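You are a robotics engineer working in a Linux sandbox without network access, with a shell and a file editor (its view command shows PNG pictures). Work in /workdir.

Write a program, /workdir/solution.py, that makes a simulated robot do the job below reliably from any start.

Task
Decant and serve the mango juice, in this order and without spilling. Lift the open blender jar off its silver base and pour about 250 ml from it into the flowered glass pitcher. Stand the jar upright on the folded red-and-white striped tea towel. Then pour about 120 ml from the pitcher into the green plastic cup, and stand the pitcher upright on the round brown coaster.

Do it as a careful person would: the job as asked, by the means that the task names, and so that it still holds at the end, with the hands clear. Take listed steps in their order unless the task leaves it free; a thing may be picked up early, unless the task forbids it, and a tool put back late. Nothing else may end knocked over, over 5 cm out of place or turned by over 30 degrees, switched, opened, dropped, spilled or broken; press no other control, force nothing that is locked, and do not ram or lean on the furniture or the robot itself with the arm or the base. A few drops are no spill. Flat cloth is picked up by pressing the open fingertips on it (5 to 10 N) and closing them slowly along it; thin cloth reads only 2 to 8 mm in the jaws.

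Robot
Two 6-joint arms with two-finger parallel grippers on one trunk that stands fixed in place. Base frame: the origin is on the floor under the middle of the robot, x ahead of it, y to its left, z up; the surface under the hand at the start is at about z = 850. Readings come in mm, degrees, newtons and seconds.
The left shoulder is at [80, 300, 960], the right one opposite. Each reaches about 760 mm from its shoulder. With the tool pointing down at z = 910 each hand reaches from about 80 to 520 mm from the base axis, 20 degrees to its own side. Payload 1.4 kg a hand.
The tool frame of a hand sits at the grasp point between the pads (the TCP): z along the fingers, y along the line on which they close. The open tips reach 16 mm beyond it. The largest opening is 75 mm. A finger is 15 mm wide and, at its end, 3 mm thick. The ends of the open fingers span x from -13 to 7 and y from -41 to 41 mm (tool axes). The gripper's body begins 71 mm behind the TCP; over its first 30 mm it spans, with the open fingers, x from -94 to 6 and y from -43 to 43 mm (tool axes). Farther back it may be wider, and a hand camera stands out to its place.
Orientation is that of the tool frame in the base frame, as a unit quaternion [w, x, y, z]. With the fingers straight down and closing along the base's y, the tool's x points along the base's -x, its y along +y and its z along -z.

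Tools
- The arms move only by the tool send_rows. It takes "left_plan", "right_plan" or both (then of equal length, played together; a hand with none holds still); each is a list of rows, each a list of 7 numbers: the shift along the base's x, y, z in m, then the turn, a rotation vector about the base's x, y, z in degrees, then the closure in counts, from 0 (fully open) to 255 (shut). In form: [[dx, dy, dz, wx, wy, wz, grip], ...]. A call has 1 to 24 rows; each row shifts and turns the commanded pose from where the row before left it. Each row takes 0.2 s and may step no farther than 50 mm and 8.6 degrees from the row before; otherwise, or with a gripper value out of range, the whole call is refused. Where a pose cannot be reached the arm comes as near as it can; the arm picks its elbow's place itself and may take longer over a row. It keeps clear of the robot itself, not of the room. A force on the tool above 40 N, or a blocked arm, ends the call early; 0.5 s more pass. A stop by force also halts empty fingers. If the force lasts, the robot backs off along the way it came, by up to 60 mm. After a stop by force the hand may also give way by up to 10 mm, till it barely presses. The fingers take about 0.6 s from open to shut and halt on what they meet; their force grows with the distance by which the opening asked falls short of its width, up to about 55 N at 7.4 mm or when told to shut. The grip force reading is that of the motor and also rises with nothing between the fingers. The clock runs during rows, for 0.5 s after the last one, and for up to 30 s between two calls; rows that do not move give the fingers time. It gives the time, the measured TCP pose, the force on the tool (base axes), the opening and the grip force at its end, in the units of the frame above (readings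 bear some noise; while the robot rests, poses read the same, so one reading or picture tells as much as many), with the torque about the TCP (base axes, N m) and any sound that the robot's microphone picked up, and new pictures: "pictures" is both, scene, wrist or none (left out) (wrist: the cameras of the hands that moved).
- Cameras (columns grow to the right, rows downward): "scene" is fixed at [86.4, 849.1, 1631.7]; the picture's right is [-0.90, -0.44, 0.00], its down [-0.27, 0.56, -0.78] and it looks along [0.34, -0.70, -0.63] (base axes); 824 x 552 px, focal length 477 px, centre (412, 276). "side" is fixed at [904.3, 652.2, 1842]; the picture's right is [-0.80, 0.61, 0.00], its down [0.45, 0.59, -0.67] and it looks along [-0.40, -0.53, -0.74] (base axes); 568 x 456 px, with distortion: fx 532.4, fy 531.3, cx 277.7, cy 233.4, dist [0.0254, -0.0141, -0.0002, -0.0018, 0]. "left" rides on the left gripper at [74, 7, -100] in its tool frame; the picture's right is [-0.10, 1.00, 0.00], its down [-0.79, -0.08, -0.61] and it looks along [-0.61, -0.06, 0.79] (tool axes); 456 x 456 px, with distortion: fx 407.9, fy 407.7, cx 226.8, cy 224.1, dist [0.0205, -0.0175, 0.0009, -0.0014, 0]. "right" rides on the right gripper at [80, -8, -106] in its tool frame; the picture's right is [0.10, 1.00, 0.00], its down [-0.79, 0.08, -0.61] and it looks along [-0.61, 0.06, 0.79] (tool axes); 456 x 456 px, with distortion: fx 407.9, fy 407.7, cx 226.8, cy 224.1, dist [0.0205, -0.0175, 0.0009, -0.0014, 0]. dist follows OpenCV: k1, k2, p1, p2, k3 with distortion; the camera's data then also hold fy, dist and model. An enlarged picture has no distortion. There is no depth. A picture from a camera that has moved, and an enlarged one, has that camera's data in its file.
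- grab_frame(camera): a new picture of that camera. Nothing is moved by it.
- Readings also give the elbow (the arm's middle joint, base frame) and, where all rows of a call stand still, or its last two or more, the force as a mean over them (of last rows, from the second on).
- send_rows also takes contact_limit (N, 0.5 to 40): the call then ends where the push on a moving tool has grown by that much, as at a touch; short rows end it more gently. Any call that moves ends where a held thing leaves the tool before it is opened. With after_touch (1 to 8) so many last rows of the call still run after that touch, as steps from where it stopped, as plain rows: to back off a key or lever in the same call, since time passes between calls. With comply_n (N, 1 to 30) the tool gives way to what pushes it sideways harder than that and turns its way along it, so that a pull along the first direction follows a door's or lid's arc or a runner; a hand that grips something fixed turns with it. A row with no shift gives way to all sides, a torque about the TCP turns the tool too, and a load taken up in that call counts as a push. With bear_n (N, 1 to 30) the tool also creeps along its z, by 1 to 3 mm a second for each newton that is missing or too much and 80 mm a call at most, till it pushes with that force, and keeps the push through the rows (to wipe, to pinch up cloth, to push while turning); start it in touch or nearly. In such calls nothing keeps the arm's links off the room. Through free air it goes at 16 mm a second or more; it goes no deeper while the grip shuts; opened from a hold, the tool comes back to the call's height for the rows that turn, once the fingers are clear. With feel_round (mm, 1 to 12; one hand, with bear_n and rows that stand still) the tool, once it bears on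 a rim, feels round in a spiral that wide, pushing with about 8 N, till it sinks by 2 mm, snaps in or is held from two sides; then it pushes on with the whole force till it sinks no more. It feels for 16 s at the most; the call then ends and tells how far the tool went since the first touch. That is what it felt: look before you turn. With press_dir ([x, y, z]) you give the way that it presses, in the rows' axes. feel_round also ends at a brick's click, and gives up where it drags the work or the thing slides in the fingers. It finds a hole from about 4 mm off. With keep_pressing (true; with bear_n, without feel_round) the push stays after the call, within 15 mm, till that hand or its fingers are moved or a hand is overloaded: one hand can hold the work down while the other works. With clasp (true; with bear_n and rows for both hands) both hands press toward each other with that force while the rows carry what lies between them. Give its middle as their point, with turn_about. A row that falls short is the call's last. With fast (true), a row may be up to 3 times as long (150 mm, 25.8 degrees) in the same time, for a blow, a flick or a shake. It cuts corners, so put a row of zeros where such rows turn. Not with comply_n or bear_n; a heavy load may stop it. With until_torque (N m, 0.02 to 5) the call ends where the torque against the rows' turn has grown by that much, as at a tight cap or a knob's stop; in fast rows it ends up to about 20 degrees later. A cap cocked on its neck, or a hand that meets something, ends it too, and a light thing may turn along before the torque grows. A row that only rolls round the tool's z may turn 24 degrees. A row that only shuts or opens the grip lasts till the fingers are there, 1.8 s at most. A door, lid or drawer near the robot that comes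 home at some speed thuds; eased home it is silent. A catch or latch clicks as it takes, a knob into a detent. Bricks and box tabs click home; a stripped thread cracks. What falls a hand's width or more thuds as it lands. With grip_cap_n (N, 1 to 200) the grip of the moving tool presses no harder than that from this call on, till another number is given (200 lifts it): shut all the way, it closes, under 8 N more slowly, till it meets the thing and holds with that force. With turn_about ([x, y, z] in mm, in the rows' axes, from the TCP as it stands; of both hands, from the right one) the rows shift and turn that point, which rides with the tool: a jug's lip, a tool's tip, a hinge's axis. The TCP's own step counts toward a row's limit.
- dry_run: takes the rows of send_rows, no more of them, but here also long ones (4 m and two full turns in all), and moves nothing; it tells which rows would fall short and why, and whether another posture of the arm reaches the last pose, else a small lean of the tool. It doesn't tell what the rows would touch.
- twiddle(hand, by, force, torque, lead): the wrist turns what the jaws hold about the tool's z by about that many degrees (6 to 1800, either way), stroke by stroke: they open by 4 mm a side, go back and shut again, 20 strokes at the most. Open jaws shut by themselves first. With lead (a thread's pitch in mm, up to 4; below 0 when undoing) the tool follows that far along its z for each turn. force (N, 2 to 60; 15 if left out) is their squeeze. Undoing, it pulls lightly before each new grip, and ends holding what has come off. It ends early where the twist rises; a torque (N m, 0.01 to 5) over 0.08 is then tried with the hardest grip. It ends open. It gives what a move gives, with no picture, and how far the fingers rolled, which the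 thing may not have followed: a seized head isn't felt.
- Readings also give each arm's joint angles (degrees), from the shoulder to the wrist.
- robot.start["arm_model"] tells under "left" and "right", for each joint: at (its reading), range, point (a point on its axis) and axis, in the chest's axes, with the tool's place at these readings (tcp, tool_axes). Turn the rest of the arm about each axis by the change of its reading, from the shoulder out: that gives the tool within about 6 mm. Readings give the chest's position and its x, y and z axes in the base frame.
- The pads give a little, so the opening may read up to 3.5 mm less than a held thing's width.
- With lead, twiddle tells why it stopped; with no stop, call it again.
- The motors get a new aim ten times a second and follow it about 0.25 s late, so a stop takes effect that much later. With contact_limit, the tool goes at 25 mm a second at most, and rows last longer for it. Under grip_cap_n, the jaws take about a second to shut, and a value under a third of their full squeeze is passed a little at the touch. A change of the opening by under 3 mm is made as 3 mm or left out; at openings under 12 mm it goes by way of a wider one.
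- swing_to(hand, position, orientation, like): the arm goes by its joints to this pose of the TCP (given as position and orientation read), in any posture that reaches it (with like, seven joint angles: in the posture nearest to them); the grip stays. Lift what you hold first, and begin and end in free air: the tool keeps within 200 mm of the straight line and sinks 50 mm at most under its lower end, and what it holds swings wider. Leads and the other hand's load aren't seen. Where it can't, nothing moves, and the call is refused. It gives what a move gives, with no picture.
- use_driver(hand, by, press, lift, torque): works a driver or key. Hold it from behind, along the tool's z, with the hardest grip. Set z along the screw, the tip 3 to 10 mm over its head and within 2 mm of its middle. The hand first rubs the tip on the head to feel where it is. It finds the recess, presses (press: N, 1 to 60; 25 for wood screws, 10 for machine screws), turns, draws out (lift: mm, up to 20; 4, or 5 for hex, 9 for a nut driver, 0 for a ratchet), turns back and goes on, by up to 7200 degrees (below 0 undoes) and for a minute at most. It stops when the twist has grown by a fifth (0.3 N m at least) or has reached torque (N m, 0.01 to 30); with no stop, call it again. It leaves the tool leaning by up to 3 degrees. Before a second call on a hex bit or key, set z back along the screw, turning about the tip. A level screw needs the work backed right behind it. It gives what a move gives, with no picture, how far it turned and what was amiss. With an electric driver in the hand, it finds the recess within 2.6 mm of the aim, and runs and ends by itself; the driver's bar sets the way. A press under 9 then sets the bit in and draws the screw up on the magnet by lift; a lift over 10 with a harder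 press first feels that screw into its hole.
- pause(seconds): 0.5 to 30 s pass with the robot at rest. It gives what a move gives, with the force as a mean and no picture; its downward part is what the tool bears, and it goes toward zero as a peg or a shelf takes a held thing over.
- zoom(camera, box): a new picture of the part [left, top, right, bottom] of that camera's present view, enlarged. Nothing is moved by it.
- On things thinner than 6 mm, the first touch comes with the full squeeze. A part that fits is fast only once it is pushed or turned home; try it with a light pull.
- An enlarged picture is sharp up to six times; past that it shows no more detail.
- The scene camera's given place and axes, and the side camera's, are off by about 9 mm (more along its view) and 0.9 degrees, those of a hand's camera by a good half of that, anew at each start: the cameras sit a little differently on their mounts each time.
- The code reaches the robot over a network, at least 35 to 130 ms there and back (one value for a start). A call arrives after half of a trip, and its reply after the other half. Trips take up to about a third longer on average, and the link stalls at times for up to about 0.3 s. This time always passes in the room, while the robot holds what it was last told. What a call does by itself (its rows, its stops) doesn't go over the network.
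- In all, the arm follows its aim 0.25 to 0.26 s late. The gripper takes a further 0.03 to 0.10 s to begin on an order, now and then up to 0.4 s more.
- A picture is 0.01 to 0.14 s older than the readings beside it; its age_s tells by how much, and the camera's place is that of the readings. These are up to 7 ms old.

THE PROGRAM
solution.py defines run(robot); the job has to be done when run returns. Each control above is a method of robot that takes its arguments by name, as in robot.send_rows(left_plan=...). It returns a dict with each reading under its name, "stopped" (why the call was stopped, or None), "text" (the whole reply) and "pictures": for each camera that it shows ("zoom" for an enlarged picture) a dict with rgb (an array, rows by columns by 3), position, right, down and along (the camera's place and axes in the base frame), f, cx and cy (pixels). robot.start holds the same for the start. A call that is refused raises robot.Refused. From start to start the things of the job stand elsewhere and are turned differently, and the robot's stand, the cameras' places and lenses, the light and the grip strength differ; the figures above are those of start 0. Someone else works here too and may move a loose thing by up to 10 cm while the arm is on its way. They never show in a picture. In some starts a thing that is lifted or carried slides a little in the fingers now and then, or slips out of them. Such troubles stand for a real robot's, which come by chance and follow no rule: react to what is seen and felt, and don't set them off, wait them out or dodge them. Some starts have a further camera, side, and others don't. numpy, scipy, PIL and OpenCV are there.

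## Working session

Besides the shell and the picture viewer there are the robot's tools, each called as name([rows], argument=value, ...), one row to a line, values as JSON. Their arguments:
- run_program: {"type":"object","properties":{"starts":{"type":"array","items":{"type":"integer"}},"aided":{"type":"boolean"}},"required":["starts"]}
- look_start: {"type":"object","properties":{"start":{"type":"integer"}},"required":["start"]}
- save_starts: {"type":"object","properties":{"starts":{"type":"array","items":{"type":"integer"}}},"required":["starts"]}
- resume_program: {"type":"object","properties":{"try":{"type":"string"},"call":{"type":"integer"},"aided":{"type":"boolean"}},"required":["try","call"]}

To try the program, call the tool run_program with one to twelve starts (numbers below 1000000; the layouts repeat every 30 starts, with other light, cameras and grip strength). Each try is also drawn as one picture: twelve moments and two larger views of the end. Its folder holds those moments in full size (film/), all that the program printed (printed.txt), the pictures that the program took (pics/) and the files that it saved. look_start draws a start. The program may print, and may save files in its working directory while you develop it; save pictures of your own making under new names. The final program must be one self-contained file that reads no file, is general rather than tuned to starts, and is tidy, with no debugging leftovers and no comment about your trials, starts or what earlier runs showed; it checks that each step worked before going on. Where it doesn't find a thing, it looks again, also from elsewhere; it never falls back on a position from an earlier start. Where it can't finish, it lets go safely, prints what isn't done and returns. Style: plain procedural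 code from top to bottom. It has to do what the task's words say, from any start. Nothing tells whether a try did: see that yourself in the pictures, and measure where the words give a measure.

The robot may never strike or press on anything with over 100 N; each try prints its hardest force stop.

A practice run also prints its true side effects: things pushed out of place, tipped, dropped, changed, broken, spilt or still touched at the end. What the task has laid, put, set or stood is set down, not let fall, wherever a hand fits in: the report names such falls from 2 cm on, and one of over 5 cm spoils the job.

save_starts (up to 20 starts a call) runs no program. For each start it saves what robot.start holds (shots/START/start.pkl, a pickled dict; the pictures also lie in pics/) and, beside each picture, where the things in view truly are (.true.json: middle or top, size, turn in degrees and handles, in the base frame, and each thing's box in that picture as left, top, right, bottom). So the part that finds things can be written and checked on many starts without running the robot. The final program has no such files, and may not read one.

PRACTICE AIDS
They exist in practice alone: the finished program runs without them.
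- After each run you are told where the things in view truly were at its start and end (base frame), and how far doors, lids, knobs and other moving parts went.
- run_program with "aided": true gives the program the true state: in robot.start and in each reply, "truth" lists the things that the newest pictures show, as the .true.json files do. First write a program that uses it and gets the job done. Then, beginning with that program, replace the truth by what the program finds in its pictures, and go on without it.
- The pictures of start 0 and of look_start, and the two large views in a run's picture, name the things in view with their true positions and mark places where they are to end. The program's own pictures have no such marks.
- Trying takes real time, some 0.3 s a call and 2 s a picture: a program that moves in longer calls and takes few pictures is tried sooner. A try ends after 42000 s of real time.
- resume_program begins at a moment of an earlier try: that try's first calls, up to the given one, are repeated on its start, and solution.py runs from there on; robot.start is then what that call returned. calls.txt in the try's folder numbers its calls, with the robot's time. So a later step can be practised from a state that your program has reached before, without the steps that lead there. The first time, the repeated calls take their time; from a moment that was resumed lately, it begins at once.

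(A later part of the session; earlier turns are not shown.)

```bash
cd /workdir && cat src/e_plan.py src/f_view.py
```

```text
# ---------------------------------------------------------------- room to move

ROOMY = 9.0         # room is counted in degrees to a joint limit, or in units of 2.5 mm of gap
TIGHT = 1.5
FIRST_LIFT = 22.0
CARRY_HEIGHT = COUNTER + 150
# From which x on unknown things may stand how high: before the survey, and after it.
UNSURVEYED = ([230, 330, 600, 680], [0, 225, 225, 390])
SURVEYED = ([510, 580], [0, 125])
# Random detours: how wide, how many, and how much room the best may lack.  Narrow ones vary the best so far.
SEARCH_ROUNDS = ((0, 0, 1), (0.5, 60, 2), (1, 150, 2.5), (0.5, 100, 3), (1.8, 300, 3.5), (0.6, 200, 4), (0.3, 200, 6))


def cones_of(poses):
    """The cones (x, y, z0, z1, r0, r1) that cover the given standing things."""
    rows = [[*carry(T, [[x, 0, 0]])[0, :2], T[2, 3] + z0, T[2, 3] + z1, r0, r1]
            for name, T in poses.items() for x, z0, z1, r0, r1 in BULK[name.split()[0]]]
    return np.array(rows).reshape(-1, 6)


def standing(*without):
    """The poses of all known things that no hand holds."""
    return {name: located(name) for name in S["found"]
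            if name not in without and not S["parent"][name]}


def gap(points, radii, poses):
    """The least distance from balls (..., n, 3) to the given standing things."""
    least = np.full(points.shape[:-2], 500.0)
    for x, y, z0, z1, r0, r1 in cones_of(poses):
        z = points[..., 2]
        side = np.hypot(points[..., 0] - x, points[..., 1] - y) - np.interp(z, [z0, z1], [r0, r1])
        end = np.maximum(z - z1, z0 - z)
        d = np.hypot(np.maximum(side, 0), np.maximum(end, 0)) + np.minimum(np.maximum(side, end), 0)
        least = np.minimum(least, (d - radii).min(-1))
    return least


def ball_gap(points, radii, centres, others):
    d = (points ** 2).sum(-1)[..., None] + (centres ** 2).sum(-1) - 2 * points @ centres.T
    return ((np.sqrt(np.maximum(d, 0)) - others).min(-1) - radii).min(-1)


def moving_balls(hand, q, name=None, grasp=None):
    """Balls round an arm in the postures q, and round what it holds."""
    centres, radii = arm_balls(hand, q)
    if name is None:
        return centres, radii
    points = carry(tool_at(hand, q) @ inv(grasp), skin(name))
    return np.concatenate([centres, points], -2), np.r_[radii, np.full(points.shape[-2], 3.0)]


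def holding(hand):
    """What a hand holds and the tool's pose in that thing's frame, or two times None."""
    name = S[hand]["holds"]
    return (name, inv(S["pose"][name])) if name else (None, None)


def rest_pose(hand):
    return shift(290, 430 * HANDS[hand], 1230) @ pointing(15 * HANDS[hand], 35)


def room(hand, q, poses, name=None, grasp=None, load=NO_LOAD, avoid=None):
    """The room of an arm in the postures q among standing things and the balls to avoid, or the resting arm."""
    centres, radii = moving_balls(hand, q, name, grasp)
    arm = len(arm_balls(hand, np.zeros(6))[1])
    avoid = avoid or arm_balls(OTHER[hand], joints_for(OTHER[hand], rest_pose(OTHER[hand])))
    clear = np.minimum(gap(centres, radii, poses), (centres[..., :arm, 2] - radii[:arm]).min(-1) - COUNTER)
    return np.minimum(joint_room(hand, q, load), np.minimum(clear, ball_gap(centres, radii, *avoid) - 10) / 2.5)


def headroom(hand, q):
    """The room of an arm over the height up to which things may stand that are not known."""
    centres, radii = arm_balls(hand, q)
    reach, heights = S["clutter"]
    return (centres[..., 2] - radii - COUNTER - np.interp(centres[..., 0] + radii, reach, heights)).min(-1) / 2.5


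def other_arm(hand):
    other = OTHER[hand]
    return moving_balls(other, S[other]["aim"], *holding(other))


def shortfall(free, enough):
    """How much room each path lacks at its worst; near its ends it needs no more than it has there."""
    t = np.linspace(0, 1, free.shape[1])
    wanted = np.minimum(enough, np.minimum(free[0, 0] + 20 * t, free[0, -1] + 20 * (1 - t)))
    return np.maximum(wanted - free, 0).max(-1)


def way_off_blender(hand):
    """Postures that raise the held jar over the blender's collar and draw it toward the arm."""
    rise = max(top_of("blender")[2] + 6 - foot_height("jar"), 0) * UP
    inward = 60 * unit((ARM_ROOT * [1, HANDS[hand], 1] - place(located(hand))) * [1, 1, 0])
    corners = np.array([0 * UP, rise, rise + 0.2 * inward + 6 * UP, rise + inward + 24 * UP])
    return joints_for(hand, shift(*along(corners)[0].T) @ aimed(hand))


def route(hand, goal):
    """Postures that lead round all obstacles to the posture goal; a held vessel stays upright."""
    name, grasp = holding(hand)
    first = way_off_blender(hand) if name == "jar" and on_blender() else S[hand]["aim"][None]
    start, rng = first[-1], S["random"]
    tall, flat = standing(*FLAT), {thing: T for thing, T in standing().items() if thing in FLAT}
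    t = np.linspace(0, 1, 37)
    bumps = np.stack([np.interp(t, [0, 1 / 3, 2 / 3], [0, 1, 0]), np.interp(t, [1 / 3, 2 / 3, 1], [0, 1, 0])], -1)
    kept = np.zeros((1, 2, 6))
    for width, count, tolerance in SEARCH_ROUNDS:
        knots = (rng.normal(size=(count, 2, 6)) * 0.6 + rng.normal(size=(count, 1, 6))) * width
        knots = np.vstack([kept, knots + kept * (width < 0.9)])
        detours = bumps @ knots
        if name:
            A, B = tool_at(hand, np.stack([start, goal])) @ inv(grasp)
            vessel = nudge(A, t[:, None] * between(A, B) + detours * [50, 50, 40, 0, 0, 12])
            q = joints_for(hand, vessel @ grasp)
        else:
            q = start + t[:, None] * (goal - start) + detours * [16, 18, 18, 20, 16, 10]
        lack = np.max([shortfall(room(hand, q, tall, name, grasp, S[hand]["load"], other_arm(hand)), ROOMY),
                       shortfall(gap(*moving_balls(hand, q, name, grasp), flat) / 2.5, ROOMY / 2),
                       shortfall(headroom(hand, q), 0)], 0)
        if name:
            lowest = min(A[2, 3], B[2, 3], CARRY_HEIGHT) - 5
            lack = np.maximum(lack, (lowest - vessel[..., 2, 3].min(-1)) / 2.5)
        best = np.argmin(size(np.diff(q, axis=1)).sum(-1) + 100 * lack)
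        if lack[best] < tolerance:
            return np.vstack([first[:-1], q[best]])
        kept = knots[best][None]
    raise GiveUp(f"no free way for the {hand} arm")


# ---------------------------------------------------------------- choosing grasps and poses

YAWS = np.arange(-180, 180, 7.5)


def by_rim(grasp):
    return bool(grasp[2, 3] > 190)


def way_in(grasp):
    """Tool poses that lead to a grasp: from behind a handle, or from above the rim."""
    share = np.linspace(1, 0, 5)
    if by_rim(grasp):
        return shift(z=45 * share) @ grasp
    back = -62 * unit(grasp[:3, 2] * [1, 1, 0])
    return shift(back[0] * share, back[1] * share, 14 * share) @ grasp


def way_out(grasp):
    """The way back from a grasp; the fingers dip, which lifts the camera off the counter."""
    dip = max(np.degrees(np.arcsin(grasp[2, 2])) + 8, 0)
    return way_in(grasp)[::-1] @ turn("y", np.linspace(0, dip, 5))


def pick_room(hand, name, poses, grasp, around, lift):
    """The room for taking a vessel that stands at any of the poses."""
    free = room(hand, joints_for(hand, poses[..., None, :, :] @ way_in(grasp)[::2]), around).min(-1)
    raised = shift(z=np.array([0, lift])) @ poses[..., None, :, :] @ grasp
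    loaded = joint_room(hand, joints_for(hand, raised), load_of(name, grasp)).min(-1)
    return np.minimum(free, loaded)


def leaning(held, planned, share):
    """A vessel on the edge of its foot, leaning so as to make up for a share of its slide in the jaws."""
    up = held[:3, :3] @ planned[2, :3]
    edge = -FOOT * unit(up * [1, 1, 0])
    lean = np.degrees(np.arccos(min(up[2], 1))) * unit(np.cross(up, UP))
    return nudge(shift(*edge), np.multiply.outer(share, np.r_[0, 0, 0, lean])) @ shift(*-edge)


def eased(held, planned, share):
    """The tool's pose at such a leaning vessel, in the frame in which that would stand upright."""
    return leaning(held, planned, share) @ held


def way_down(name, held, planned, share):
    """Tool poses that let a leaning vessel turn in the jaws till it stands on its foot."""
    leans = leaning(held, planned, share * np.linspace(1, 0, 5))
    pinch = place(leans @ held @ shift(z=-DEPTH[name]))
    return shift(*(pinch - pinch[0]).T) @ leans[0] @ held


def pour_tools(name, mouth, yaw, tilts, held, planned):
    """The tool's poses for pouring; the nearer upright, the more the vessel may lean."""
    return pouring(name, mouth, yaw, tilts) @ eased(held, planned, np.clip(1 - tilts / 55, 0, 1))


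def pour_room(hand, name, grasp, planned, mouth, around):
    """For each of YAWS, the room for tilting a vessel over a mouth."""
    tilts = np.array([0, 25, 50, 65, 75, 85, POUR_PATH[name][-1, 0]])
    q = joints_for(hand, pour_tools(name, mouth, YAWS[:, None], tilts, grasp, planned))
    free = joint_room(hand, q).min(-1)
    near = free > 0
    free[near] = room(hand, q[near], around, name, grasp, load_of(name, grasp, 30)).min(-1)
    return free


def stand_room(hand, name, held, planned, share, spot, around):
    """For each of YAWS, the room for standing a vessel on a spot and drawing the hand off."""
    down, way = upright(spot, YAWS[:, None]), way_down(name, held, planned, share)
    q = joints_for(hand, shift(z=np.array([0, 60, CARRY_HEIGHT - spot[2]])) @ down @ way[0])
    free = np.minimum(room(hand, q, around, name, held), joint_room(hand, q, load_of(name, held)) + 10)
    leaving = room(hand, joints_for(hand, down @ way_out(way[-1])[::4]), around)
    return np.minimum(free.min(-1), leaving.min(-1)) + 1


def best_yaw(free, near):
    """The one of YAWS with enough room that is the least turn away from the yaw near."""
    turned = np.abs((YAWS - near + 180) % 360 - 180)
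    k = np.argmax(np.minimum(free, 2 * ROOMY) - turned / 30)
    if free[k] < -2:
        raise GiveUp("the place is out of reach or too crowded")
    return YAWS[k]


def on_blender():
    return size(place(located("jar") - located("blender"))[:2]) < 50


def lift_of(name):
    return FIRST_LIFT if name == "jar" and on_blender() else CARRY_HEIGHT - COUNTER


def around_later(name):
    """The things that will stand round a vessel when its turn comes."""
    around = standing(name, *FLAT)
    if name == "pitcher" and on_blender():
        around["jar"] = upright(top_of("towel"), 90)
    return around


def serving_options(name, into, onto):
    """Each (hand, grasp, room for the pour and for standing the vessel down afterwards)."""
    around, options = around_later(name), []
    for hand in HANDS:
        for grasp in handle_grasps(name):
            free = stand_room(hand, name, grasp, grasp, 0, top_of(onto), around).max()
            if free > 0 and into:
                free = min(free, pour_room(hand, name, grasp, grasp, top_of(into), around).max())
            options.append((hand, grasp, free))
    return options


def grasp_rooms(name, poses, options, ignore=()):
    """The room of each option (first axis) for a vessel that stands at each of the poses."""
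    around = {k: T for k, T in around_later(name).items() if k not in ignore}
    return np.array([np.minimum(free, pick_room(hand, name, poses, grasp, around, lift_of(name)))
                     if free > 0 else np.full(poses.shape[:-2], free - 50.0)
                     for hand, grasp, free in options])


def liking(options):
    """Better is a nearly level grasp that turns the spout toward the other hand's camera."""
    return np.array([-4 * abs(grasp[2, 2] + 0.1) - 3 * (grasp[1, 2] * HANDS[hand] > 0)
                     for hand, grasp, _ in options])


def choose_grasp(name, options, ignore=()):
    """The hand and the handle grasp with the most room, and that room."""
    free = grasp_rooms(name, located(name), options, ignore)
    k = np.argmax(np.minimum(free, 1.6 * ROOMY) + liking(options))
    return options[k][0], options[k][1], free[k]


def choose_shift(options, keep_clear):
    """How to move the pitcher by its rim: its handle within easy reach, clear of some balls."""
    now = located("pitcher")
    dx, dy, dyaw = grid([0, -40, -80, -120], [-60, 0, 60], np.arange(-105, 106, 15))
    moves = np.stack([dx, dy, 0 * dx, 0 * dx, 0 * dx, dyaw], -1)
    ways = nudge(now, moves[:, None] * np.linspace(0, 1, 6)[:, None])
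    around = standing("pitcher")
    clear = gap(carry(ways, skin("pitcher")), 0.0, around)
    clear = np.minimum(clear[:, -1], clear[:, 1:].min(-1) + 10) / 2.5
    on_counter = ways[:, -1, 0, 3] > min(place(located(k))[0] for k in ("cup", "coaster")) + 40
    gain = (np.minimum(grasp_rooms("pitcher", ways[:, -1], options), ROOMY) + liking(options)[:, None]).max(0)
    if keep_clear is not None:
        beside = gap(carry(inv(ways[:, -1]), keep_clear[0]), keep_clear[1], {"pitcher": np.eye(4)})
        gain = np.minimum(gain, beside / 2.5)
    gain = np.where(on_counter | (dx == 0), gain, -99) - np.hypot(dx, dy) / 80 - np.abs(dyaw) / 60
    best = (-np.inf,)
    for hand in HANDS:
        for grasp in rim_grasps():
            start = pick_room(hand, "pitcher", now, grasp, around, 20)
            if start < TIGHT:
                continue
            q = joints_for(hand, shift(z=15) @ ways @ grasp)
            free = room(hand, q, around, load=load_of("pitcher", grasp)).min(-1)
            free = np.minimum(np.minimum(free, start), clear)
            score = gain + 2 * np.minimum(free - 0.7 * ROOMY, 0) - 12 * grasp[2, 2]
            score[free < TIGHT] = -np.inf
            if score.max() > best[0]:
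                best = (score.max(), hand, grasp, ways[np.argmax(score), -1])
    if len(best) == 1:
        raise GiveUp("the pitcher is out of reach")
    return best[1:]


def swept(hand, tools, name=None, grasp=None):
    """The balls that an arm passes through in the given tool poses."""
    centres, radii = moving_balls(hand, joints_for(hand, tools), name, grasp)
    return centres.reshape(-1, 3), np.tile(radii, len(tools))


# ---------------------------------------------------------------- pictures and viewpoints

# The inner and the outer edge of a finger as its camera sees them, y counted outward from the pad.
FINGER_EDGES = (np.array([(-1.8, 0.3, 17.7), (-15.5, 0.1, 3), (-33.8, 1.2, -18.1), (-52, 2.4, -38)]),
                np.array([(6.1, 2, 19.8), (6.2, 7.2, -10.7), (7.4, 24.2, -54.9)]))
PALM = np.array([[8, -70, -62], [8, 70, -62], [8, 70, -95], [8, -70, -95]])


def finger_edges(side, width):
    return [(edge + [0, width / 2, 0]) * [1, side, 1] for edge in FINGER_EDGES]


def project(view, points):
    """Pixels of points given in the camera's frame."""
    return points[..., :2] / np.maximum(points[..., 2:], 1) * view["f"] + [view["cx"], view["cy"]]


def own_fingers(view, hand, width):
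    """A mask of where a hand hides the view of its own camera."""
    mask = np.zeros(view["size"][::-1], np.uint8)
    parts = [PALM]
    for side in (1, -1):
        inner, outer = finger_edges(side, width)
        parts.append(np.vstack([inner, inner[-1] - [30, 0, 36], outer[-1] - [0, 0, 25], outer[::-1]]))
    for part in parts:
        cv2.fillPoly(mask, [project(view, carry(inv(S["pose"][hand + " camera"]), part)).astype(np.int32)], 1)
    return mask


def screen_of(name, T):
    z, radii = np.array(SCREEN[name], float).T
    return carry(T, z[:, None] * UP), radii


def blockers(*without):
    """Balls round the arms and the things that may hide something from a camera."""
    arms = [arm_balls(hand, posture(hand)) for hand in HANDS if hand not in without]
    things = [screen_of(name, located(name)) for name in S["found"] if name in SCREEN and name not in without]
    return together((np.zeros((0, 3)), []), *arms, *things)


def hidden(eye, points, balls):
    """Which points (n, 3) lie behind a ball as seen from each eye (..., 3)."""
    rays, offsets = points - eye[..., None, :], balls[0] - eye[..., None, :]
    ahead = unit(rays) @ np.swapaxes(offsets, -1, -2)
    aside = (offsets ** 2).sum(-1)[..., None, :] - ahead ** 2
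    return ((aside < balls[1] ** 2) & (ahead > 0) & (ahead < size(rays)[..., None] - balls[1] / 2)).any(-1)


def in_sight(camera, poses, points, balls):
    """Which points a camera would see from each of the poses."""
    lens = S["lens"][camera]
    local = carry(inv(poses), points)
    pixels = project(lens, local).astype(int)
    seen = (local[..., 2] > 50) & (pixels > 12).all(-1) & (pixels < lens["size"] - 12).all(-1)
    if camera in HANDS:
        pixels = np.clip(pixels, 0, lens["size"] - 1)
        seen &= own_fingers(lens, camera, 75)[pixels[..., 1], pixels[..., 0]] == 0
    return seen & ~hidden(place(poses), points, balls)


def viewpoints(hand, points, elevation, distance, balls, avoid):
    """The best few tool poses from which a hand's camera sees the points past the balls."""
    rng, root = S["random"], ARM_ROOT * [1, HANDS[hand], 1]
    trials = rng.uniform([0, -520, -40, -125, -20, -18], [600, 520, 560, 125, 12, 18], (24000, 6))
    for step in (30, 15, 8):
        eyes = root + trials[:, :3]
        ray = points.mean(0) - eyes
        rise = np.degrees(np.arcsin(-unit(ray)[:, 2]))
        cameras = (upright(eyes, np.degrees(np.arctan2(ray[:, 1], ray[:, 0]))) @ turn("y", 90 + rise)
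                   @ turn("z", 90 + trials[:, 3]) @ turn("x", trials[:, 4]) @ turn("y", trials[:, 5]))
        tools = cameras @ inv(S["pose"][hand + " camera"])
        q = joints_for(hand, tools)
        score = -abs(rise - elevation) / 40 - 0.8 * np.log(size(ray) / distance) ** 2
        score -= size(q - S[hand]["aim"]) / 1500 + size(trials[:, 4:] + [6, 0]) / 150
        wrist = carry(tools, WRIST_IN_TOOL[None])[:, 0] - root
        free = (joint_room(hand, q) > 5) & (headroom(hand, q) > 0) & (size(wrist[:, :2]) > 130) & (wrist[:, 0] > 0)
        keep = np.zeros(0, int)
        for part in np.array_split(np.flatnonzero(free)[np.argsort(-score[free])], 1 + free.sum() // 75):
            if len(keep) < 500:
                keep = np.r_[keep, part[room(hand, q[part], standing(), avoid=(avoid[0], avoid[1] + 20)) > 5]]
        keep = keep[np.argsort(-score[keep] - 2.5 * in_sight(hand, cameras[keep], points, balls).mean(-1))][:40]
        kept = trials[keep]
        trials = np.repeat(kept, 30, 0) + rng.normal(size=(30 * len(kept), 6)) * step * [1, 1, 1, 0.6, 0.15, 0.15]
        trials = np.vstack([kept, trials])
    return tools[keep[::7]]


def snap(camera, points=None, margin=30.0):
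    """A picture from a camera, enlarged round the given points; None if they are out of view."""
    lens = S["lens"][camera]
    low, high = np.zeros(2), lens["size"]
    if points is not None:
        local = carry(inv(located(camera + " camera")), points)
        pixels = project(lens, local)
        pad = margin * lens["f"] / max(local[:, 2].mean(), 50)
        low, high = np.clip([pixels.min(0) - pad, pixels.max(0) + pad], 0, lens["size"])
        if (high - low).min() < 25:
            return None
    reply = S["robot"].zoom(camera=camera, box=[int(v) for v in (*low, *high)])
    view = reply["pictures"]["zoom"]
    doubt(camera + " camera", spread(0.2, 0.015) * (camera not in HANDS))
    return dict(view, camera=camera, size=np.array(view["rgb"].shape[1::-1]), read=S["read"], old=False,
                widths={hand: S[hand]["width"] for hand in HANDS})


def outline_of(*names):
    return np.concatenate([carry(located(name), skin(name)) for name in names])


def fixed_cameras():
    return [camera for camera in S["lens"] if camera not in HANDS]


def pictures(cameras, *names, margin=100.0):
    """Pictures of the things from those of the cameras that have some of them in sight."""
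    points = outline_of(*names)
    views = [snap(camera, points, margin) for camera in cameras
             if in_sight(camera, located(camera + " camera"), points, blockers(camera, *names)).mean() > 0.04]
    return [view for view in views if view]
```

```bash
cd /workdir && cat src/g_see.py src/g_tell.py
```

```text
# ---------------------------------------------------------------- the outlines of the things

# The outer profile (radius, z) of each round thing.
PROFILE = {
    "jar": [(50.6, 6), (50.5, 36), (51.4, 48), (55.8, 78), (59.8, 167), (62.8, 225)],
    "pitcher": [(69, 16), (69.7, 26), (67.6, 40), (56.7, 92), (47.1, 137), (42.7, 167), (43.7, 187), (48.6, 205)],
    "cup": [(27.7, 0), (36.5, 98)],
    "glass": [(33, 3), (34, 123)],
}
# Circles (radius, z, radius of the rounding, side from which the far half shows or 0 for both).
CIRCLES = {
    "jar": [(62.5, 232, 0, 0), (49.6, 35.5, 0, -1), (49.7, 0, 0, -1)],
    "pitcher": [(57.2, 11.2, 11.2, -1), (45.2, 140.7, 0, 0), (50.2, 213.6, 2.2, 0), (50.2, 213.6, -2.2, 0)],
    "cup": [(35.9, 100, 0, 1), (28.2, 0, 0, -1)],
    "glass": [(34, 125, 0, 0), (33, 0, 0, 0)],
    "coaster": [(50, 6, 0, 0)],
}
SPOUT = {"jar": (5, 0.87), "pitcher": (8.7, 0.73)}
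# Handles: the middle line (x, z), and the section's half thickness, half width and corner radius.
HANDLE = {
    "jar": [(x, z, thick, 10.6, 2.3) for x, z, thick in [
        (58, 72.7, 5.5), (80, 73.6, 5.5), (91.3, 79, 6.2), (99.2, 90, 6.8), (104.1, 117, 6.6), (106.5, 157, 6.6),
        (107.2, 192, 6.6), (106, 207.7, 6.6), (98.8, 217.6, 6.7), (86.6, 224, 6.6), (68, 224.7, 5.3)]],
    "pitcher": [(x, z, r, r, r) for x, z, r in [
        (85.8, 86, 6), (88.5, 118, 6.9), (90.2, 152, 8), (88.3, 171, 8.8), (82.3, 183, 9.1), (70, 189, 9.4),
        (48, 189, 10)]],
}
TOWEL = np.array([(79, 79, 8), (-79, 79, 8), (-79, -79, 8), (79, -79, 8), (79, 79, 8)])
STEP = 4.0          # between the points of an outline


def along(corners, axes=3):
    """Evenly spaced points on a broken line and its direction; further columns are interpolated."""
    corners = np.asarray(corners, float)
    way = np.r_[0, np.cumsum(size(np.diff(corners[:, :axes], axis=0)))]
    at = np.linspace(0, way[-1], int(way[-1] / STEP) + 2)
    points = np.stack([np.interp(at, way, c) for c in corners.T], -1)
    return (points[1:] + points[:-1]) / 2, unit(np.diff(points[:, :axes], axis=0))


def circle(r, z, spout):
    """Points and directions round a thing; near the top they take in the spout."""
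    points = ring(r, z, int(2 * np.pi * r / STEP))
    if spout and z > 200:
        out, root = spout
        points[:, 0] -= out * np.clip((-points[:, 0] / r - root) / (1 - root), 0, 1) ** 2
    return points, unit(np.roll(points, -1, 0) - np.roll(points, 1, 0))


def outline(name, eye):
    """The edges of a thing as seen from eyes (..., 3) in its frame: points, directions, visible."""
    eye, parts, (name, *body_only) = eye[..., None, :], [], name.split()
    far, bearing = size(eye[..., :2]), np.arctan2(eye[..., 1], eye[..., 0])
    if name in PROFILE:
        (r, z), (dr, dz) = (a.T for a in along(PROFILE[name]))
        cosine = (r + (eye[..., 2] - z) * dr / dz) / far
        for side in (1, -1):
            a = bearing + side * np.arccos(np.clip(cosine, -1, 1))
            out = np.stack([np.cos(a), np.sin(a), 0 * a], -1)
            parts.append((out * r[:, None] + z[:, None] * UP, out * dr[:, None] + dz[:, None] * UP, abs(cosine) < 0.9))
    for r, z, rounding, open_side in CIRCLES.get(name, []):
        every = 2 if abs(rounding) > 1 and z > 200 else 1
        points, ahead = (a[::every] for a in circle(r, z, None if body_only else SPOUT.get(name)))
        near = (unit(points[:, :2]) * unit(eye[..., :2] - points[:, :2])).sum(-1) > 0.1
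        seen = near | (open_side * (eye[..., 2] - z) >= 0) & (rounding < 5)
        parts.append((points + rounding * unit(np.cross(ahead, eye - points)), ahead, seen))
    if name in HANDLE and not body_only:
        line, ahead = along(np.insert(HANDLE[name], 1, 0, 1))
        points, (thick, wide, corner) = line[:, :3], line.T[3:, :, None]
        across, aside = ahead[:, ::-1] * [1, 0, -1], unit(np.cross(ahead, points - eye))
        reach = (corner * aside + (thick - corner) * np.tanh(8 * (aside * across).sum(-1))[..., None] * across
                 + (wide - corner) * np.tanh(8 * aside[..., 1:2]) * [0, 1, 0])
        ray = unit(eye - points)
        flat = unit(ray[..., :2])
        behind = (abs(points[:, 0] * flat[..., 1]) < 45) & (flat[..., 0] < 0) & (name == "pitcher")
        seen = (abs((ray * ahead).sum(-1)) < 0.93) & ~behind
        parts += [(points + side * reach, ahead, seen) for side in (1, -1)]
    if name == "towel":
        points, ahead = along(TOWEL)
        near = (np.cross(ahead, UP) * unit(eye - points)).sum(-1)
        parts.append((points - 6 * np.tanh(4 * near)[..., None] * UP, ahead, True))
    if name == "fingers":
        parts += [(*along(edge), True) for side in (1, -1) for edge in finger_edges(side, 75)]
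    return joined(parts, eye.shape[:-2])


def joined(parts, lead):
    """Parts of an outline as one, with the leading axes of the eyes."""
    return [np.concatenate([np.broadcast_to(part[k], lead + part[0].shape[-2:][:axes]) for part in parts], len(lead))
            for k, axes in enumerate((2, 2, 1))]


def drawn(view, name, T):
    """The outline for poses T in the camera's frame: points, pixels, angles of the normals, visible."""
    points, ahead, seen = outline(name, place(inv(T)))
    pixels, onward = (project(view, carry(T, points + k * ahead)) for k in (0, 0.5))
    points = carry(T, points)
    step = onward - pixels
    seen = seen & (points[..., 2] > 30) & (pixels > 2).all(-1) & (pixels < view["size"] - 2).all(-1)
    seen &= size(step) * points[..., 2] > 0.15 * view["f"]
    return points, pixels, np.arctan2(step[..., 0], -step[..., 1]), seen


# ---------------------------------------------------------------- edges and colours in a picture

BINS = 12           # directions of edges
SHIFT = 12          # cells by which each trial outline is slid about
SLIDES = np.stack(grid(*[np.arange(-SHIFT, SHIFT + 1)] * 2)[::-1], -1)
# Hue and its range, least and most saturation, least brightness, and the gaps to close.
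COLOUR = {
    "jar": (35, 10, 0.35, 1, 0.4, 2),
    "cup": (126, 22, 0.25, 1, 0.08, 2),
    "coaster": (31, 9, 0.27, 0.65, 0.35, 3),
    "towel": (0, 16, 0.2, 1, 0.1, 11),
}


def edge_keys(pixels, angles, weight):
    return np.concatenate([pixels, weight * np.stack([np.cos(2 * angles), np.sin(2 * angles)], -1)], -1)


def find_edges(image):
    """Pixels and normal angles of a picture's edges, down to the faint ones of glass."""
    image = np.atleast_3d(cv2.GaussianBlur(image.astype(np.float32), (0, 0), 1.3))
    gx, gy = np.atleast_3d(cv2.Sobel(image, -1, 1, 0), cv2.Sobel(image, -1, 0, 1))
    xx, yy, xy = (gx * gx).sum(-1), (gy * gy).sum(-1), (gx * gy).sum(-1)
    angle, strength = 0.5 * np.arctan2(2 * xy, xx - yy), np.sqrt(np.hypot(xx - yy, 2 * xy))
    y, x = np.indices(angle.shape, np.float32)
    c, s = np.cos(angle), np.sin(angle)
    ahead, back, *beside = (cv2.remap(strength, x + k * c, y + k * s, cv2.INTER_LINEAR) for k in (1, -1, 3, -3))
    grain = max(np.percentile(strength[::3, ::3], 25), 1.5)
    keep = (strength > ahead) & (strength >= back) & (strength - 0.7 * np.minimum(*beside) > 2.6 * grain)
    _, label, stats, _ = cv2.connectedComponentsWithStats(keep.astype(np.uint8))
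    keep &= stats[label, cv2.CC_STAT_AREA] >= 9
    peak = (ahead - back)[keep] / (2 * (2 * strength - ahead - back)[keep])
    return np.stack([x[keep] + peak * c[keep], y[keep] + peak * s[keep]], -1) + 0.5, angle[keep]


def white_of(rgb):
    """The colour that a camera gives to the white counter and walls."""
    pixels = rgb[::3, ::3].reshape(-1, 3).astype(float)
    pixels = pixels[(pixels.min(1) > 0.72 * pixels.max(1)) & (pixels.max(1) < 250)]
    return np.median(pixels[pixels.sum(1) >= np.median(pixels.sum(1))], 0)


def disc(radius):
    return cv2.getStructuringElement(cv2.MORPH_ELLIPSE, (2 * max(int(radius), 1) + 1,) * 2)


def coloured(view, name, scale):
    """A mask of the patches of a thing's colour, for scale pixels to a millimetre."""
    hue, hue_range, palest, deepest, darkest, gaps = COLOUR[name]
    balanced = (view["rgb"] / S["lens"][view["camera"]]["white"]).astype(np.float32)
    h, s, v = cv2.split(cv2.cvtColor(cv2.GaussianBlur(balanced, (0, 0), 1.2), cv2.COLOR_RGB2HSV))
    mask = (abs((h - hue + 180) % 360 - 180) < hue_range) & (s > palest) & (s < deepest) & (v > darkest)
    mask = cv2.morphologyEx(mask.astype(np.uint8), cv2.MORPH_CLOSE, disc(gaps * scale))
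    mask = cv2.morphologyEx(mask, cv2.MORPH_OPEN, disc(4 * scale))
    if name == "towel":
        for patch in cv2.findContours(mask, cv2.RETR_EXTERNAL, cv2.CHAIN_APPROX_SIMPLE)[0]:
            cv2.fillConvexPoly(mask, cv2.convexHull(patch), 1)
    return mask


def covered_in(view, name, depth):
    """A mask of where the arms and the opaque things hide a thing at this depth."""
    camera = view["camera"]
    covered = np.zeros(view["size"][::-1], np.uint8)
    if name != "fingers":
        centres, radii = blockers(camera, name)
        centres = carry(inv(located(camera + " camera")), centres)
        for centre, radius in zip(centres, 0.9 * radii):
            if 10 < centre[2] < depth + 20 and size(centre[:2]) < 2.5 * centre[2]:
                pixel = project(view, centre).astype(int).tolist()
                cv2.circle(covered, pixel, int(radius * view["f"] / centre[2]), 1, -1)
        if camera in HANDS:
            covered |= cv2.dilate(own_fingers(view, camera, view["widths"][camera]), disc(view["f"] / 100))
    return covered > 0


def prepared(view, name, depth):
    """A view with the edges that serve to fit a thing at this depth."""
    covered = covered_in(view, name, depth)
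    if name in ("towel", "coaster"):
        pixels, angles = find_edges(255 * coloured(view, name, view["f"] / depth))
    else:
        pixels, angles = view["all edges"] = view.get("all edges") or find_edges(view["rgb"])
    free = ~covered[tuple(pixels.astype(int).T[::-1])]
    return dict(view, covered=covered, edges=(pixels[free], angles[free]))


def evidence(view, cell):
    """Maps, with cells of so many pixels, of how much an edge of each direction stands out."""
    pixels, angles = view["edges"]
    w, h = (view["size"] / cell).astype(int) + 1
    hits = np.zeros((h, w, BINS), np.float32)
    x, y = (pixels / cell).astype(int).T
    for side in (-0.6, 0, 0.6):
        hits[y, x, np.round(angles * BINS / np.pi + side).astype(int) % BINS] = 1
    near, around = cv2.GaussianBlur(hits, (0, 0), 1.0), cv2.blur(hits, (21, 21))
    maps = np.log(0.35 + 0.65 * near / (around + 0.015))
    maps[cv2.resize(view["covered"].astype(np.uint8), (w, h), interpolation=cv2.INTER_NEAREST) > 0] = 0
    return np.ascontiguousarray(np.moveaxis(maps, -1, 0))


def cells_of(pixels, angles, cell):
    x, y = (pixels / cell).astype(int).T
    return np.round(angles * BINS / np.pi).astype(int) % BINS, y, x


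# ---------------------------------------------------------------- fitting an outline to a picture

TRUST = 0.2         # neighbouring points of an outline tell much the same


def slopes(view, T, points, angles):
    """How many pixels each point moves along its normal as the pose T is nudged."""
    normal = np.stack([np.cos(angles), np.sin(angles)], -1)
    g = np.c_[normal, -(normal * points[:, :2]).sum(-1) / points[:, 2]] * view["f"] / points[:, 2:]
    return np.c_[g, np.radians(np.cross(points - place(T), g))]


def slid(view, name, poses, cell):
    """For the outline at each pose, its support at each of the SLIDES."""
    maps = np.pad(evidence(view, cell), ((0, 0), (SHIFT, SHIFT), (SHIFT, SHIFT)))
    windows = np.lib.stride_tricks.sliding_window_view(maps, (2 * SHIFT + 1,) * 2, (1, 2))
    scores = []
    for pixels, angles, seen in zip(*drawn(view, name, poses)[1:]):
        scores.append(windows[cells_of(pixels[seen][::2], angles[seen][::2], cell)].sum(0).ravel())
    return 2 * TRUST * np.array(scores)


def search(view, name, T, cov, scale):
    """The likeliest few nudges of T: outlines drawn at random from cov, each slid over the edges."""
    points, _, angles, seen = drawn(view, name, T)
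    if seen.sum() > 30:
        points, angles = points[seen], angles[seen]
    cell, root = max(2.0 * scale, 1.5), np.linalg.cholesky(cov)
    B = slopes(view, T, np.stack([points.mean(0)] * 2), np.array([0, np.pi / 2])) @ root / cell
    back = np.linalg.pinv(B).T
    bending = slopes(view, T, points, angles) @ root @ (np.eye(6) - B.T @ back) / cell / np.sqrt(len(points))
    bends, drifts = (np.linalg.svd(M, compute_uv=False) for M in (bending, B))
    trials = np.maximum(np.r_[bends * 1.5, drifts / 5], 1)
    draws = S["random"].normal(size=(int(min(16 * trials.prod(), 700)), 6)) * 1.1
    draws[0] = 0
    drift = draws @ B.T
    draws -= (drift * np.minimum(1, 0.6 * SHIFT / np.maximum(size(drift), 1e-6))[:, None]) @ back
    scores = slid(view, name, nudge(T, draws @ root.T), cell)
    scores -= 0.5 * ((draws[:, None] + SLIDES @ back) ** 2).sum(-1)
    found = ((draws + SLIDES[scores.argmax(1)] @ back) @ root.T)[np.argsort(-scores.max(1))]
    marks = project(view, carry(nudge(T, found) @ inv(T), points[::10]))
    best, apart = [], np.ones(len(found), bool)
    while len(best) < 4 and apart.any():
        best.append(np.argmax(apart))
        apart &= size(marks - marks[best[-1]]).mean(-1) > 2 * cell
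    return found[best]


def refine(view, name, T, cov, scale, d, tree):
    """Pull the outline of the pose nudge(T, d) onto the edges."""
    for reach in scale * np.array([4, 3, 3, 2, 2, 1.5, 1.2, 1]):
        points, pixels, angles, seen = drawn(view, name, nudge(T, d))
        seen[seen] = ~view["covered"][tuple(pixels[seen].astype(int).T[::-1])]
        points, pixels, angles = points[seen], pixels[seen], angles[seen]
        distance, nearest = tree.query(edge_keys(pixels, angles, 5 * scale))
        off = ((view["edges"][0][nearest] - pixels) * np.stack([np.cos(angles), np.sin(angles)], -1)).sum(-1)
        weight = np.exp(-0.25 * (distance / (reach + scale)) ** 2 - 0.15 * (off / reach) ** 2)
        weight *= np.sqrt(TRUST) / max(reach / 2, scale)
        J = slopes(view, nudge(T, d), points, angles) * weight[:, None]
        rhs = off * weight + J @ d
        d = np.linalg.solve(J.T @ J + inv(cov), J.T @ rhs)
    return dict(d=d, J=J, rhs=rhs, pixels=pixels, angles=angles)


def match(view, name, T, cov):
    """The best fit round the pose T in the camera's frame: its score, nudge d and equations J d = rhs."""
    points, _, _, seen = drawn(view, name, T)
    scale = view["f"] / np.median(points[seen, 2] if seen.any() else np.maximum(points[:, 2], 200))
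    fits = [dict(score=0.0, share=0.0, points=0)]
    if len(view["edges"][1]) > 20:
        fine = max(scale, 1.0) * (2 if name.startswith("towel") else 1)     # cloth keeps no exact shape
        tree, maps = cKDTree(edge_keys(*view["edges"], 5 * fine)), evidence(view, fine)
        fits = [refine(view, name, T, cov, fine, d, tree) for d in search(view, name, T, cov, scale)]
        for fit in fits:
            support = maps[cells_of(fit["pixels"], fit["angles"], fine)]
            fit.update(score=TRUST * support.sum() - 0.5 * fit["d"] @ inv(cov) @ fit["d"],
                       share=(support > 0).sum() / max(len(support), 20), points=len(support))
    return max(fits, key=lambda fit: fit["score"])


# ---------------------------------------------------------------- finding and following the things

SEEN, SURE = 4.0, 10.0      # scores of a fit near the expected place, and of one away from it
MARGIN = 3.0        # by which a fit must be better to tell of a slide
MODEL_ERROR = spread(0.7, 0.35)
SLIDE = ([12, 3, 12], [4, 9, 4])        # how far a vessel may shift and turn in the jaws, in the tool's axes
# Farther, it swings about the jaws' closing line and about the handle; the doubt round each such pose.
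SWINGS = np.array([(-22, -25), (-14, -14), (-26, 0), (-13, 0), (0, 0), (13, 0), (26, 0),
                   (14, 14), (22, 21), (28, 38), (36, 55), (38, 72), (42, 88)])
SWING = ([10, 4, 10], [9, 6, 5])
WORKTOP = np.array([[280, -800], [860, 700]])       # where things are looked for


def fit_to(view, name, shape, more=0.0):
    """Fit a shape where a thing is believed to be, with more doubt about that."""
    T, H = seen_from(view["camera"] + " camera", name)
    middle = carry(T, [[0, 0, HEIGHT.get(shape.split()[0], 0) / 2]])[0]
    noise = MODEL_ERROR * (16 if shape.startswith("towel") else 1)
    if view["old"] and view["camera"] in HANDS:         # the joints' offsets were not quite the same then
        noise = noise + H[:, block(view["camera"])] * (0.3 * OFFSET_SPREAD) ** 2 @ H[:, block(view["camera"])].T
    cov = H @ S["cov"] @ H.T + H[:, block(name)] @ (more * np.ones((6, 6))) @ H[:, block(name)].T + noise
    if middle[2] < 50 or (not np.any(more) and drawn(view, shape, T)[3].sum() < 15):
        return dict(score=0.0, share=0.0, points=0)
    return dict(match(prepared(view, shape.split()[0], middle[2]), shape, T, cov), H=H, noise=noise)


def take_fit(fit):
    """Update what is known by a fit if that is good enough; gives its score, else 0."""
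    if fit["score"] < SEEN or fit["points"] < 15:
        return 0.0
    Q, R = np.linalg.qr(fit["J"])
    correct(R @ fit["H"], Q.T @ fit["rhs"], np.eye(6) + R @ fit["noise"] @ R.T)
    return fit["score"]


def check_fingers(hand):
    """Learn from its open fingers how a hand's camera sits on its mount."""
    fit = fit_to(snap(hand), hand, "fingers")
    if fit["share"] > 0.6:
        take_fit(fit)


def on_plane(view, pixels, z):
    """Where the rays through the pixels meet the height z."""
    C = located(view["camera"] + " camera")
    rays = np.c_[(pixels - [view["cx"], view["cy"]]) / view["f"], np.ones(len(pixels))] @ C[:3, :3].T
    return place(C) + rays * (z - C[2, 3]) / np.minimum(rays[:, 2:], -0.01)


def leads(view, name, area, foot):
    """Places in the area where a picture suggests a thing, by its colour or else by its outline."""
    C = located(view["camera"] + " camera")
    spots = np.stack(grid(*[np.arange(low, high, 30.0) for low, high in area.T], [foot]), -1)
    middle = HEIGHT[name] * (0.23 if name == "jar" else 0.5)
    local = carry(inv(C), spots + middle * UP)
    pixels = project(view, local)
    keep = (local[:, 2] > 150) & (pixels > 0).all(-1) & (pixels < view["size"]).all(-1)
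    if not keep.any():
        return []
    depth = np.median(local[keep, 2])
    scale = view["f"] / depth
    if name in COLOUR:
        _, _, stats, centres = cv2.connectedComponentsWithStats(coloured(view, name, scale))
        areas = stats[1:, cv2.CC_STAT_AREA] / scale ** 2
        pixels = centres[1:][np.argsort(-areas)[:np.count_nonzero(areas > 900)]]
    else:
        cell = max(2.5 * scale, 1.5)
        scores = slid(prepared(view, name, depth), name + " body", inv(C) @ upright(spots[keep], 0), cell)
        order = np.argsort(-scores.max(1))[:np.count_nonzero(scores.max(1) > 3)]
        pixels = (pixels[keep] + cell * SLIDES[scores.argmax(1)])[order]
    places = []
    for point in on_plane(view, pixels, foot + middle) - middle * UP:
        inside = (point[:2] > area[0]).all() and (point[:2] < area[1]).all()
        if inside and all(size(point - other) > 40 for other in places):
            places.append(point)
    return places[:6 if name != "pitcher" else 2]


def through(views):
    """Go through earlier pictures, each with the arms as they were then."""
    now = S["read"]
    for view in views:
        S["read"], view["old"] = view["read"], view["read"] is not now
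        yield view
    S["read"] = now


def candidates(name, views, area, foot):
    """Each (score, place) at which the pictures show a thing of this kind, the best first."""
    sightings, groups = [], []
    for view in through(views):
        for point in leads(view, name, area, foot):
            believe("trial", upright(point, 0), standing_spread(15, 25 if name == "towel" else 1))
            fit = fit_to(view, "trial", name + " body")
            if fit["score"] > SEEN:
                dx = S["cov"] @ fit["H"].T @ np.linalg.solve(fit["H"] @ S["cov"] @ fit["H"].T + fit["noise"], fit["d"])
                sightings.append((fit["score"], *place(located("trial", dx))))
    sightings = np.array(sorted(sightings, reverse=True)).reshape(-1, 4)
    while len(sightings):
        near = size(sightings[:, 1:] - sightings[0, 1:]) < 50
        scores = sightings[near, 0]
        groups.append((scores.max() + 0.5 * (scores - SEEN).sum(), np.average(sightings[near, 1:], 0, scores)))
        sightings = sightings[~near]
    return sorted(groups, key=lambda group: -group[0])


def unsettle(camera):
    """Doubt where a camera is."""
    if camera in HANDS:
        doubt(camera, np.diag((0.3 * OFFSET_SPREAD) ** 2))
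    else:
        doubt(camera + " camera", spread(5, 0.45))


def pin(name, point, views):
    """Take a thing to stand near a point, and refine that by the pictures, the clearest first."""
    believe(name, upright(point, 0), standing_spread(18, 25 if name == "towel" else 1))
    S["found"] += [] if name in S["found"] else [name]
    shape = name.split()[0] + " body"
    alone = np.array([fit_to(view, name, shape)["score"] for view in through(views)])
    order = np.argsort(-alone)[:np.count_nonzero(alone > 0)]
    for view, score in zip(through([views[k] for k in order]), alone[order]):
        fit = fit_to(view, name, shape)
        if score > 1.4 * SURE and fit["score"] < score - 8:         # this camera disagrees with the others
            unsettle(view["camera"])
            fit = fit_to(view, name, shape)
        take_fit(fit)


def find_handle(name, views, expected=None):
    """Turn a standing vessel to where the pictures show its handle; tells whether that is clear."""
    yaws = np.arange(0, 360, 3.0)
    votes = np.zeros(len(yaws))
    if expected is not None:
        votes += SURE * (np.cos(np.radians(yaws + yaw_of(located(name)) - expected)) > 0.97)
    for view in through(views):
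        T = seen_from(view["camera"] + " camera", name)[0]
        if drawn(view, name, T)[3].sum() > 100:
            depth = carry(T, [100 * UP])[0, 2]
            scores = slid(prepared(view, name, depth), name, T @ turn("z", yaws), max(1.5 * view["f"] / depth, 1.2))
            votes += scores[:, size(SLIDES) < 1.5].max(1)
    best = yaws[np.argmax(votes)]
    S["pose"][name] = S["pose"][name] @ turn("z", best)
    doubt(name, standing_spread(1, 6))
    for view in through(views):
        take_fit(fit_to(view, name, name))
    return votes.max() - votes[abs((yaws - best + 180) % 360 - 180) > 25].max() > SURE


def find_again(name, views):
    """Look for a standing thing round the place where it was; tells whether it is there."""
    before = located(name)
    found = candidates(name, views, place(before)[:2] + np.array([[-150], [150]]), before[2, 3])
    if not found or found[0][0] < 1.4 * SURE:
        return False
    pin(name, found[0][1], views)
    if name in HANDLE:
        find_handle(name, views, yaw_of(before))
    return True


def find_in_jaws(name, views, least):
    """Look for a held vessel that has swung far round in the jaws; tells whether it scores the least there."""
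    grasp, (tipped, turned) = S[S["parent"][name]]["grasp"], SWINGS.T
    poses = (shift(7 * np.minimum(abs(turned) / 30, 1), 0, -DEPTH[name]) @ turn("y", tipped)
             @ turn("x", turned * np.sign(grasp[1, 2])) @ shift(z=DEPTH[name]) @ inv(grasp))
    before, scores = S["pose"][name], []
    for pose in poses:
        S["pose"][name] = pose
        scores.append([fit_to(view, name, name, grip_spread(name, *SWING))["score"] for view in views])
    totals = np.maximum(scores, 0).sum(-1)
    S["pose"][name] = poses[np.argmax(totals)] if totals.max() > least else before
    if totals.max() > least:
        doubt(name, grip_spread(name, *SWING))
        for k in np.argsort(scores[np.argmax(totals)])[::-1]:
            take_fit(fit_to(views[k], name, name))
    return totals.max() > least


def fit_all(name, views):
    """Take in one picture of a thing after another; gives their scores."""
    scores = []
    for view in views:
        fit = fit_to(view, name, name)
        take_fit(fit)
        scores.append(max(fit["score"], -SURE))
    return np.array(scores)


def follow_held(name, views):
    """Follow a held vessel: it has slid in the jaws if that suits the pictures better, taken all together."""
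    before, more = knowledge(), grip_spread(name, *SLIDE)
    loose = np.array([fit_to(view, name, name, more)["score"] for view in views])
    views, loose = [views[k] for k in np.argsort(-loose)], -np.sort(-loose)
    firm = fit_all(name, views)
    total, best = firm.sum(), knowledge()
    needed = max(total + MARGIN, SEEN if len(views) == 1 else SURE)
    for k in np.flatnonzero(loose > np.maximum(firm + MARGIN, SEEN))[:2]:
        recall(*before)
        doubt(name, more)
        score = fit_all(name, [views[k]] + views[:k] + views[k + 1:]).sum()
        if score > needed:
            total, needed, best = score, score, knowledge()
    recall(*best)
    return total > SURE or find_in_jaws(name, views, max(total, 0) + SURE) or total > SEEN


def recognised(name, views):
    """Follow a thing in the pictures, also if it has slid in the jaws or has been moved."""
    if S["parent"][name]:
        return follow_held(name, views)
    scores = []
    for view in views:
        fit = fit_to(view, name, name)
        if fit["share"] < 0.8 or fit["score"] < SURE:
            elsewhere = fit_to(view, name, name, standing_spread(50, 20))["score"]
            if elsewhere > max(fit["score"] + 2 * MARGIN, SURE) and find_again(name, views):
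                return True
        scores.append(fit["score"])
        take_fit(fit)
    return max(scores) > SEEN or find_again(name, views)


def look(cameras, *names):
    """Take a picture of the things with each camera; gives those of them that were seen."""
    views = pictures(cameras, *names)
    return [name for name in names if views and recognised(name, views)]


# ---------------------------------------------------------------- measuring the juice

# For each vessel: the colour channel that red is held against, and a clear step of that tint.
TINT = {"jar": (2, 0.2), "pitcher": (2, 0.04), "cup": (1, 0.2)}
# Circles (radius, z): the cup is seen into through its mouth, the pitcher under its refracting neck.
WINDOW = {"cup": (34, 100), "pitcher": (48, 139)}
LEVEL_ERROR = {"jar": 1.2, "pitcher": 0.8, "cup": 1.2}
FULLEST = {"jar": 185.0, "pitcher": 60.0, "cup": 85.0}      # up to where a level is looked for
CLEAR = 0.3


def level_in(view, name):
    """The height of the juice's edge on a vessel's far wall, how clear it is, and the lowest height in view."""
    T = seen_from(view["camera"] + " camera", name)[0]
    eye, up = place(inv(T)), unit(located(name)[2, :3])
    levels = np.arange(INSIDE[name][0][1], FULLEST[name], 0.25)[:, None]
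    a = np.arctan2(-eye[1], -eye[0]) + np.radians(np.linspace(-55, 55, 45))
    out, z = np.stack([np.cos(a), np.sin(a), 0 * a], -1), levels + 0 * a
    for _ in range(2):
        z = levels - inner_radius(name, np.maximum(z, levels[0])) * (out @ up) / up[2]
    wall = out * inner_radius(name, np.maximum(z, levels[0]))[..., None] + z[..., None] * UP
    pixels = (project(view, carry(T, wall)) - 0.5).astype(np.float32)
    rgb = cv2.GaussianBlur(view["rgb"].astype(np.float32), (0, 0), 1) / S["lens"][view["camera"]]["white"]
    other, step = TINT[name]
    tint = (rgb[..., 0] - rgb[..., other]) / (rgb[..., 0] + rgb[..., other] + 0.05)
    tint[covered_in(view, name, size(eye))] = np.nan
    tint = cv2.remap(tint.astype(np.float32), pixels, None, cv2.INTER_LINEAR, borderValue=np.nan)
    if name in WINDOW:
        r, top = WINDOW[name]
        crossing = wall + (eye - wall) * (top - wall[..., 2:]) / np.maximum(eye[2] - wall[..., 2:], 1)
        tint[((size(crossing[..., :2]) < r) & (eye[2] > top)) != (name == "cup")] = np.nan
    drop = cv2.filter2D(tint, -1, np.r_[np.ones(8), 0, -np.ones(8)][:, None] / 8)
    count = np.isfinite(drop).sum(1)
    clear = np.nansum(np.tanh(drop / step), 1) / np.maximum(count, 16)
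    clear[count < 8] = 0
    k = np.argmax(clear)
    near = slice(max(k - 8, 0), k + 9)
    weight = np.maximum(clear[near] - 0.6 * clear[k], 1e-9)
    return np.average(levels[near, 0], weights=weight), clear[k], levels[np.argmax(np.r_[count[:-1], 12] >= 12), 0]


def juice_in(name, views):
    """The juice in a vessel, as (volume, error) from each picture that shows its level."""
    found = []
    for view in through(views):
        ray = unit(place(located(view["camera"] + " camera") - located(name)))
        level, clear, lowest = level_in(view, name)
        if clear > CLEAR and level > lowest + 1:
            error = (LEVEL_ERROR[name] / np.sqrt(1 - ray[2] ** 2)) / min(2 * clear, 1)
            found.append((volume_under(name, level), volume_under(name, level + error) - volume_under(name, level)))
    return found
```

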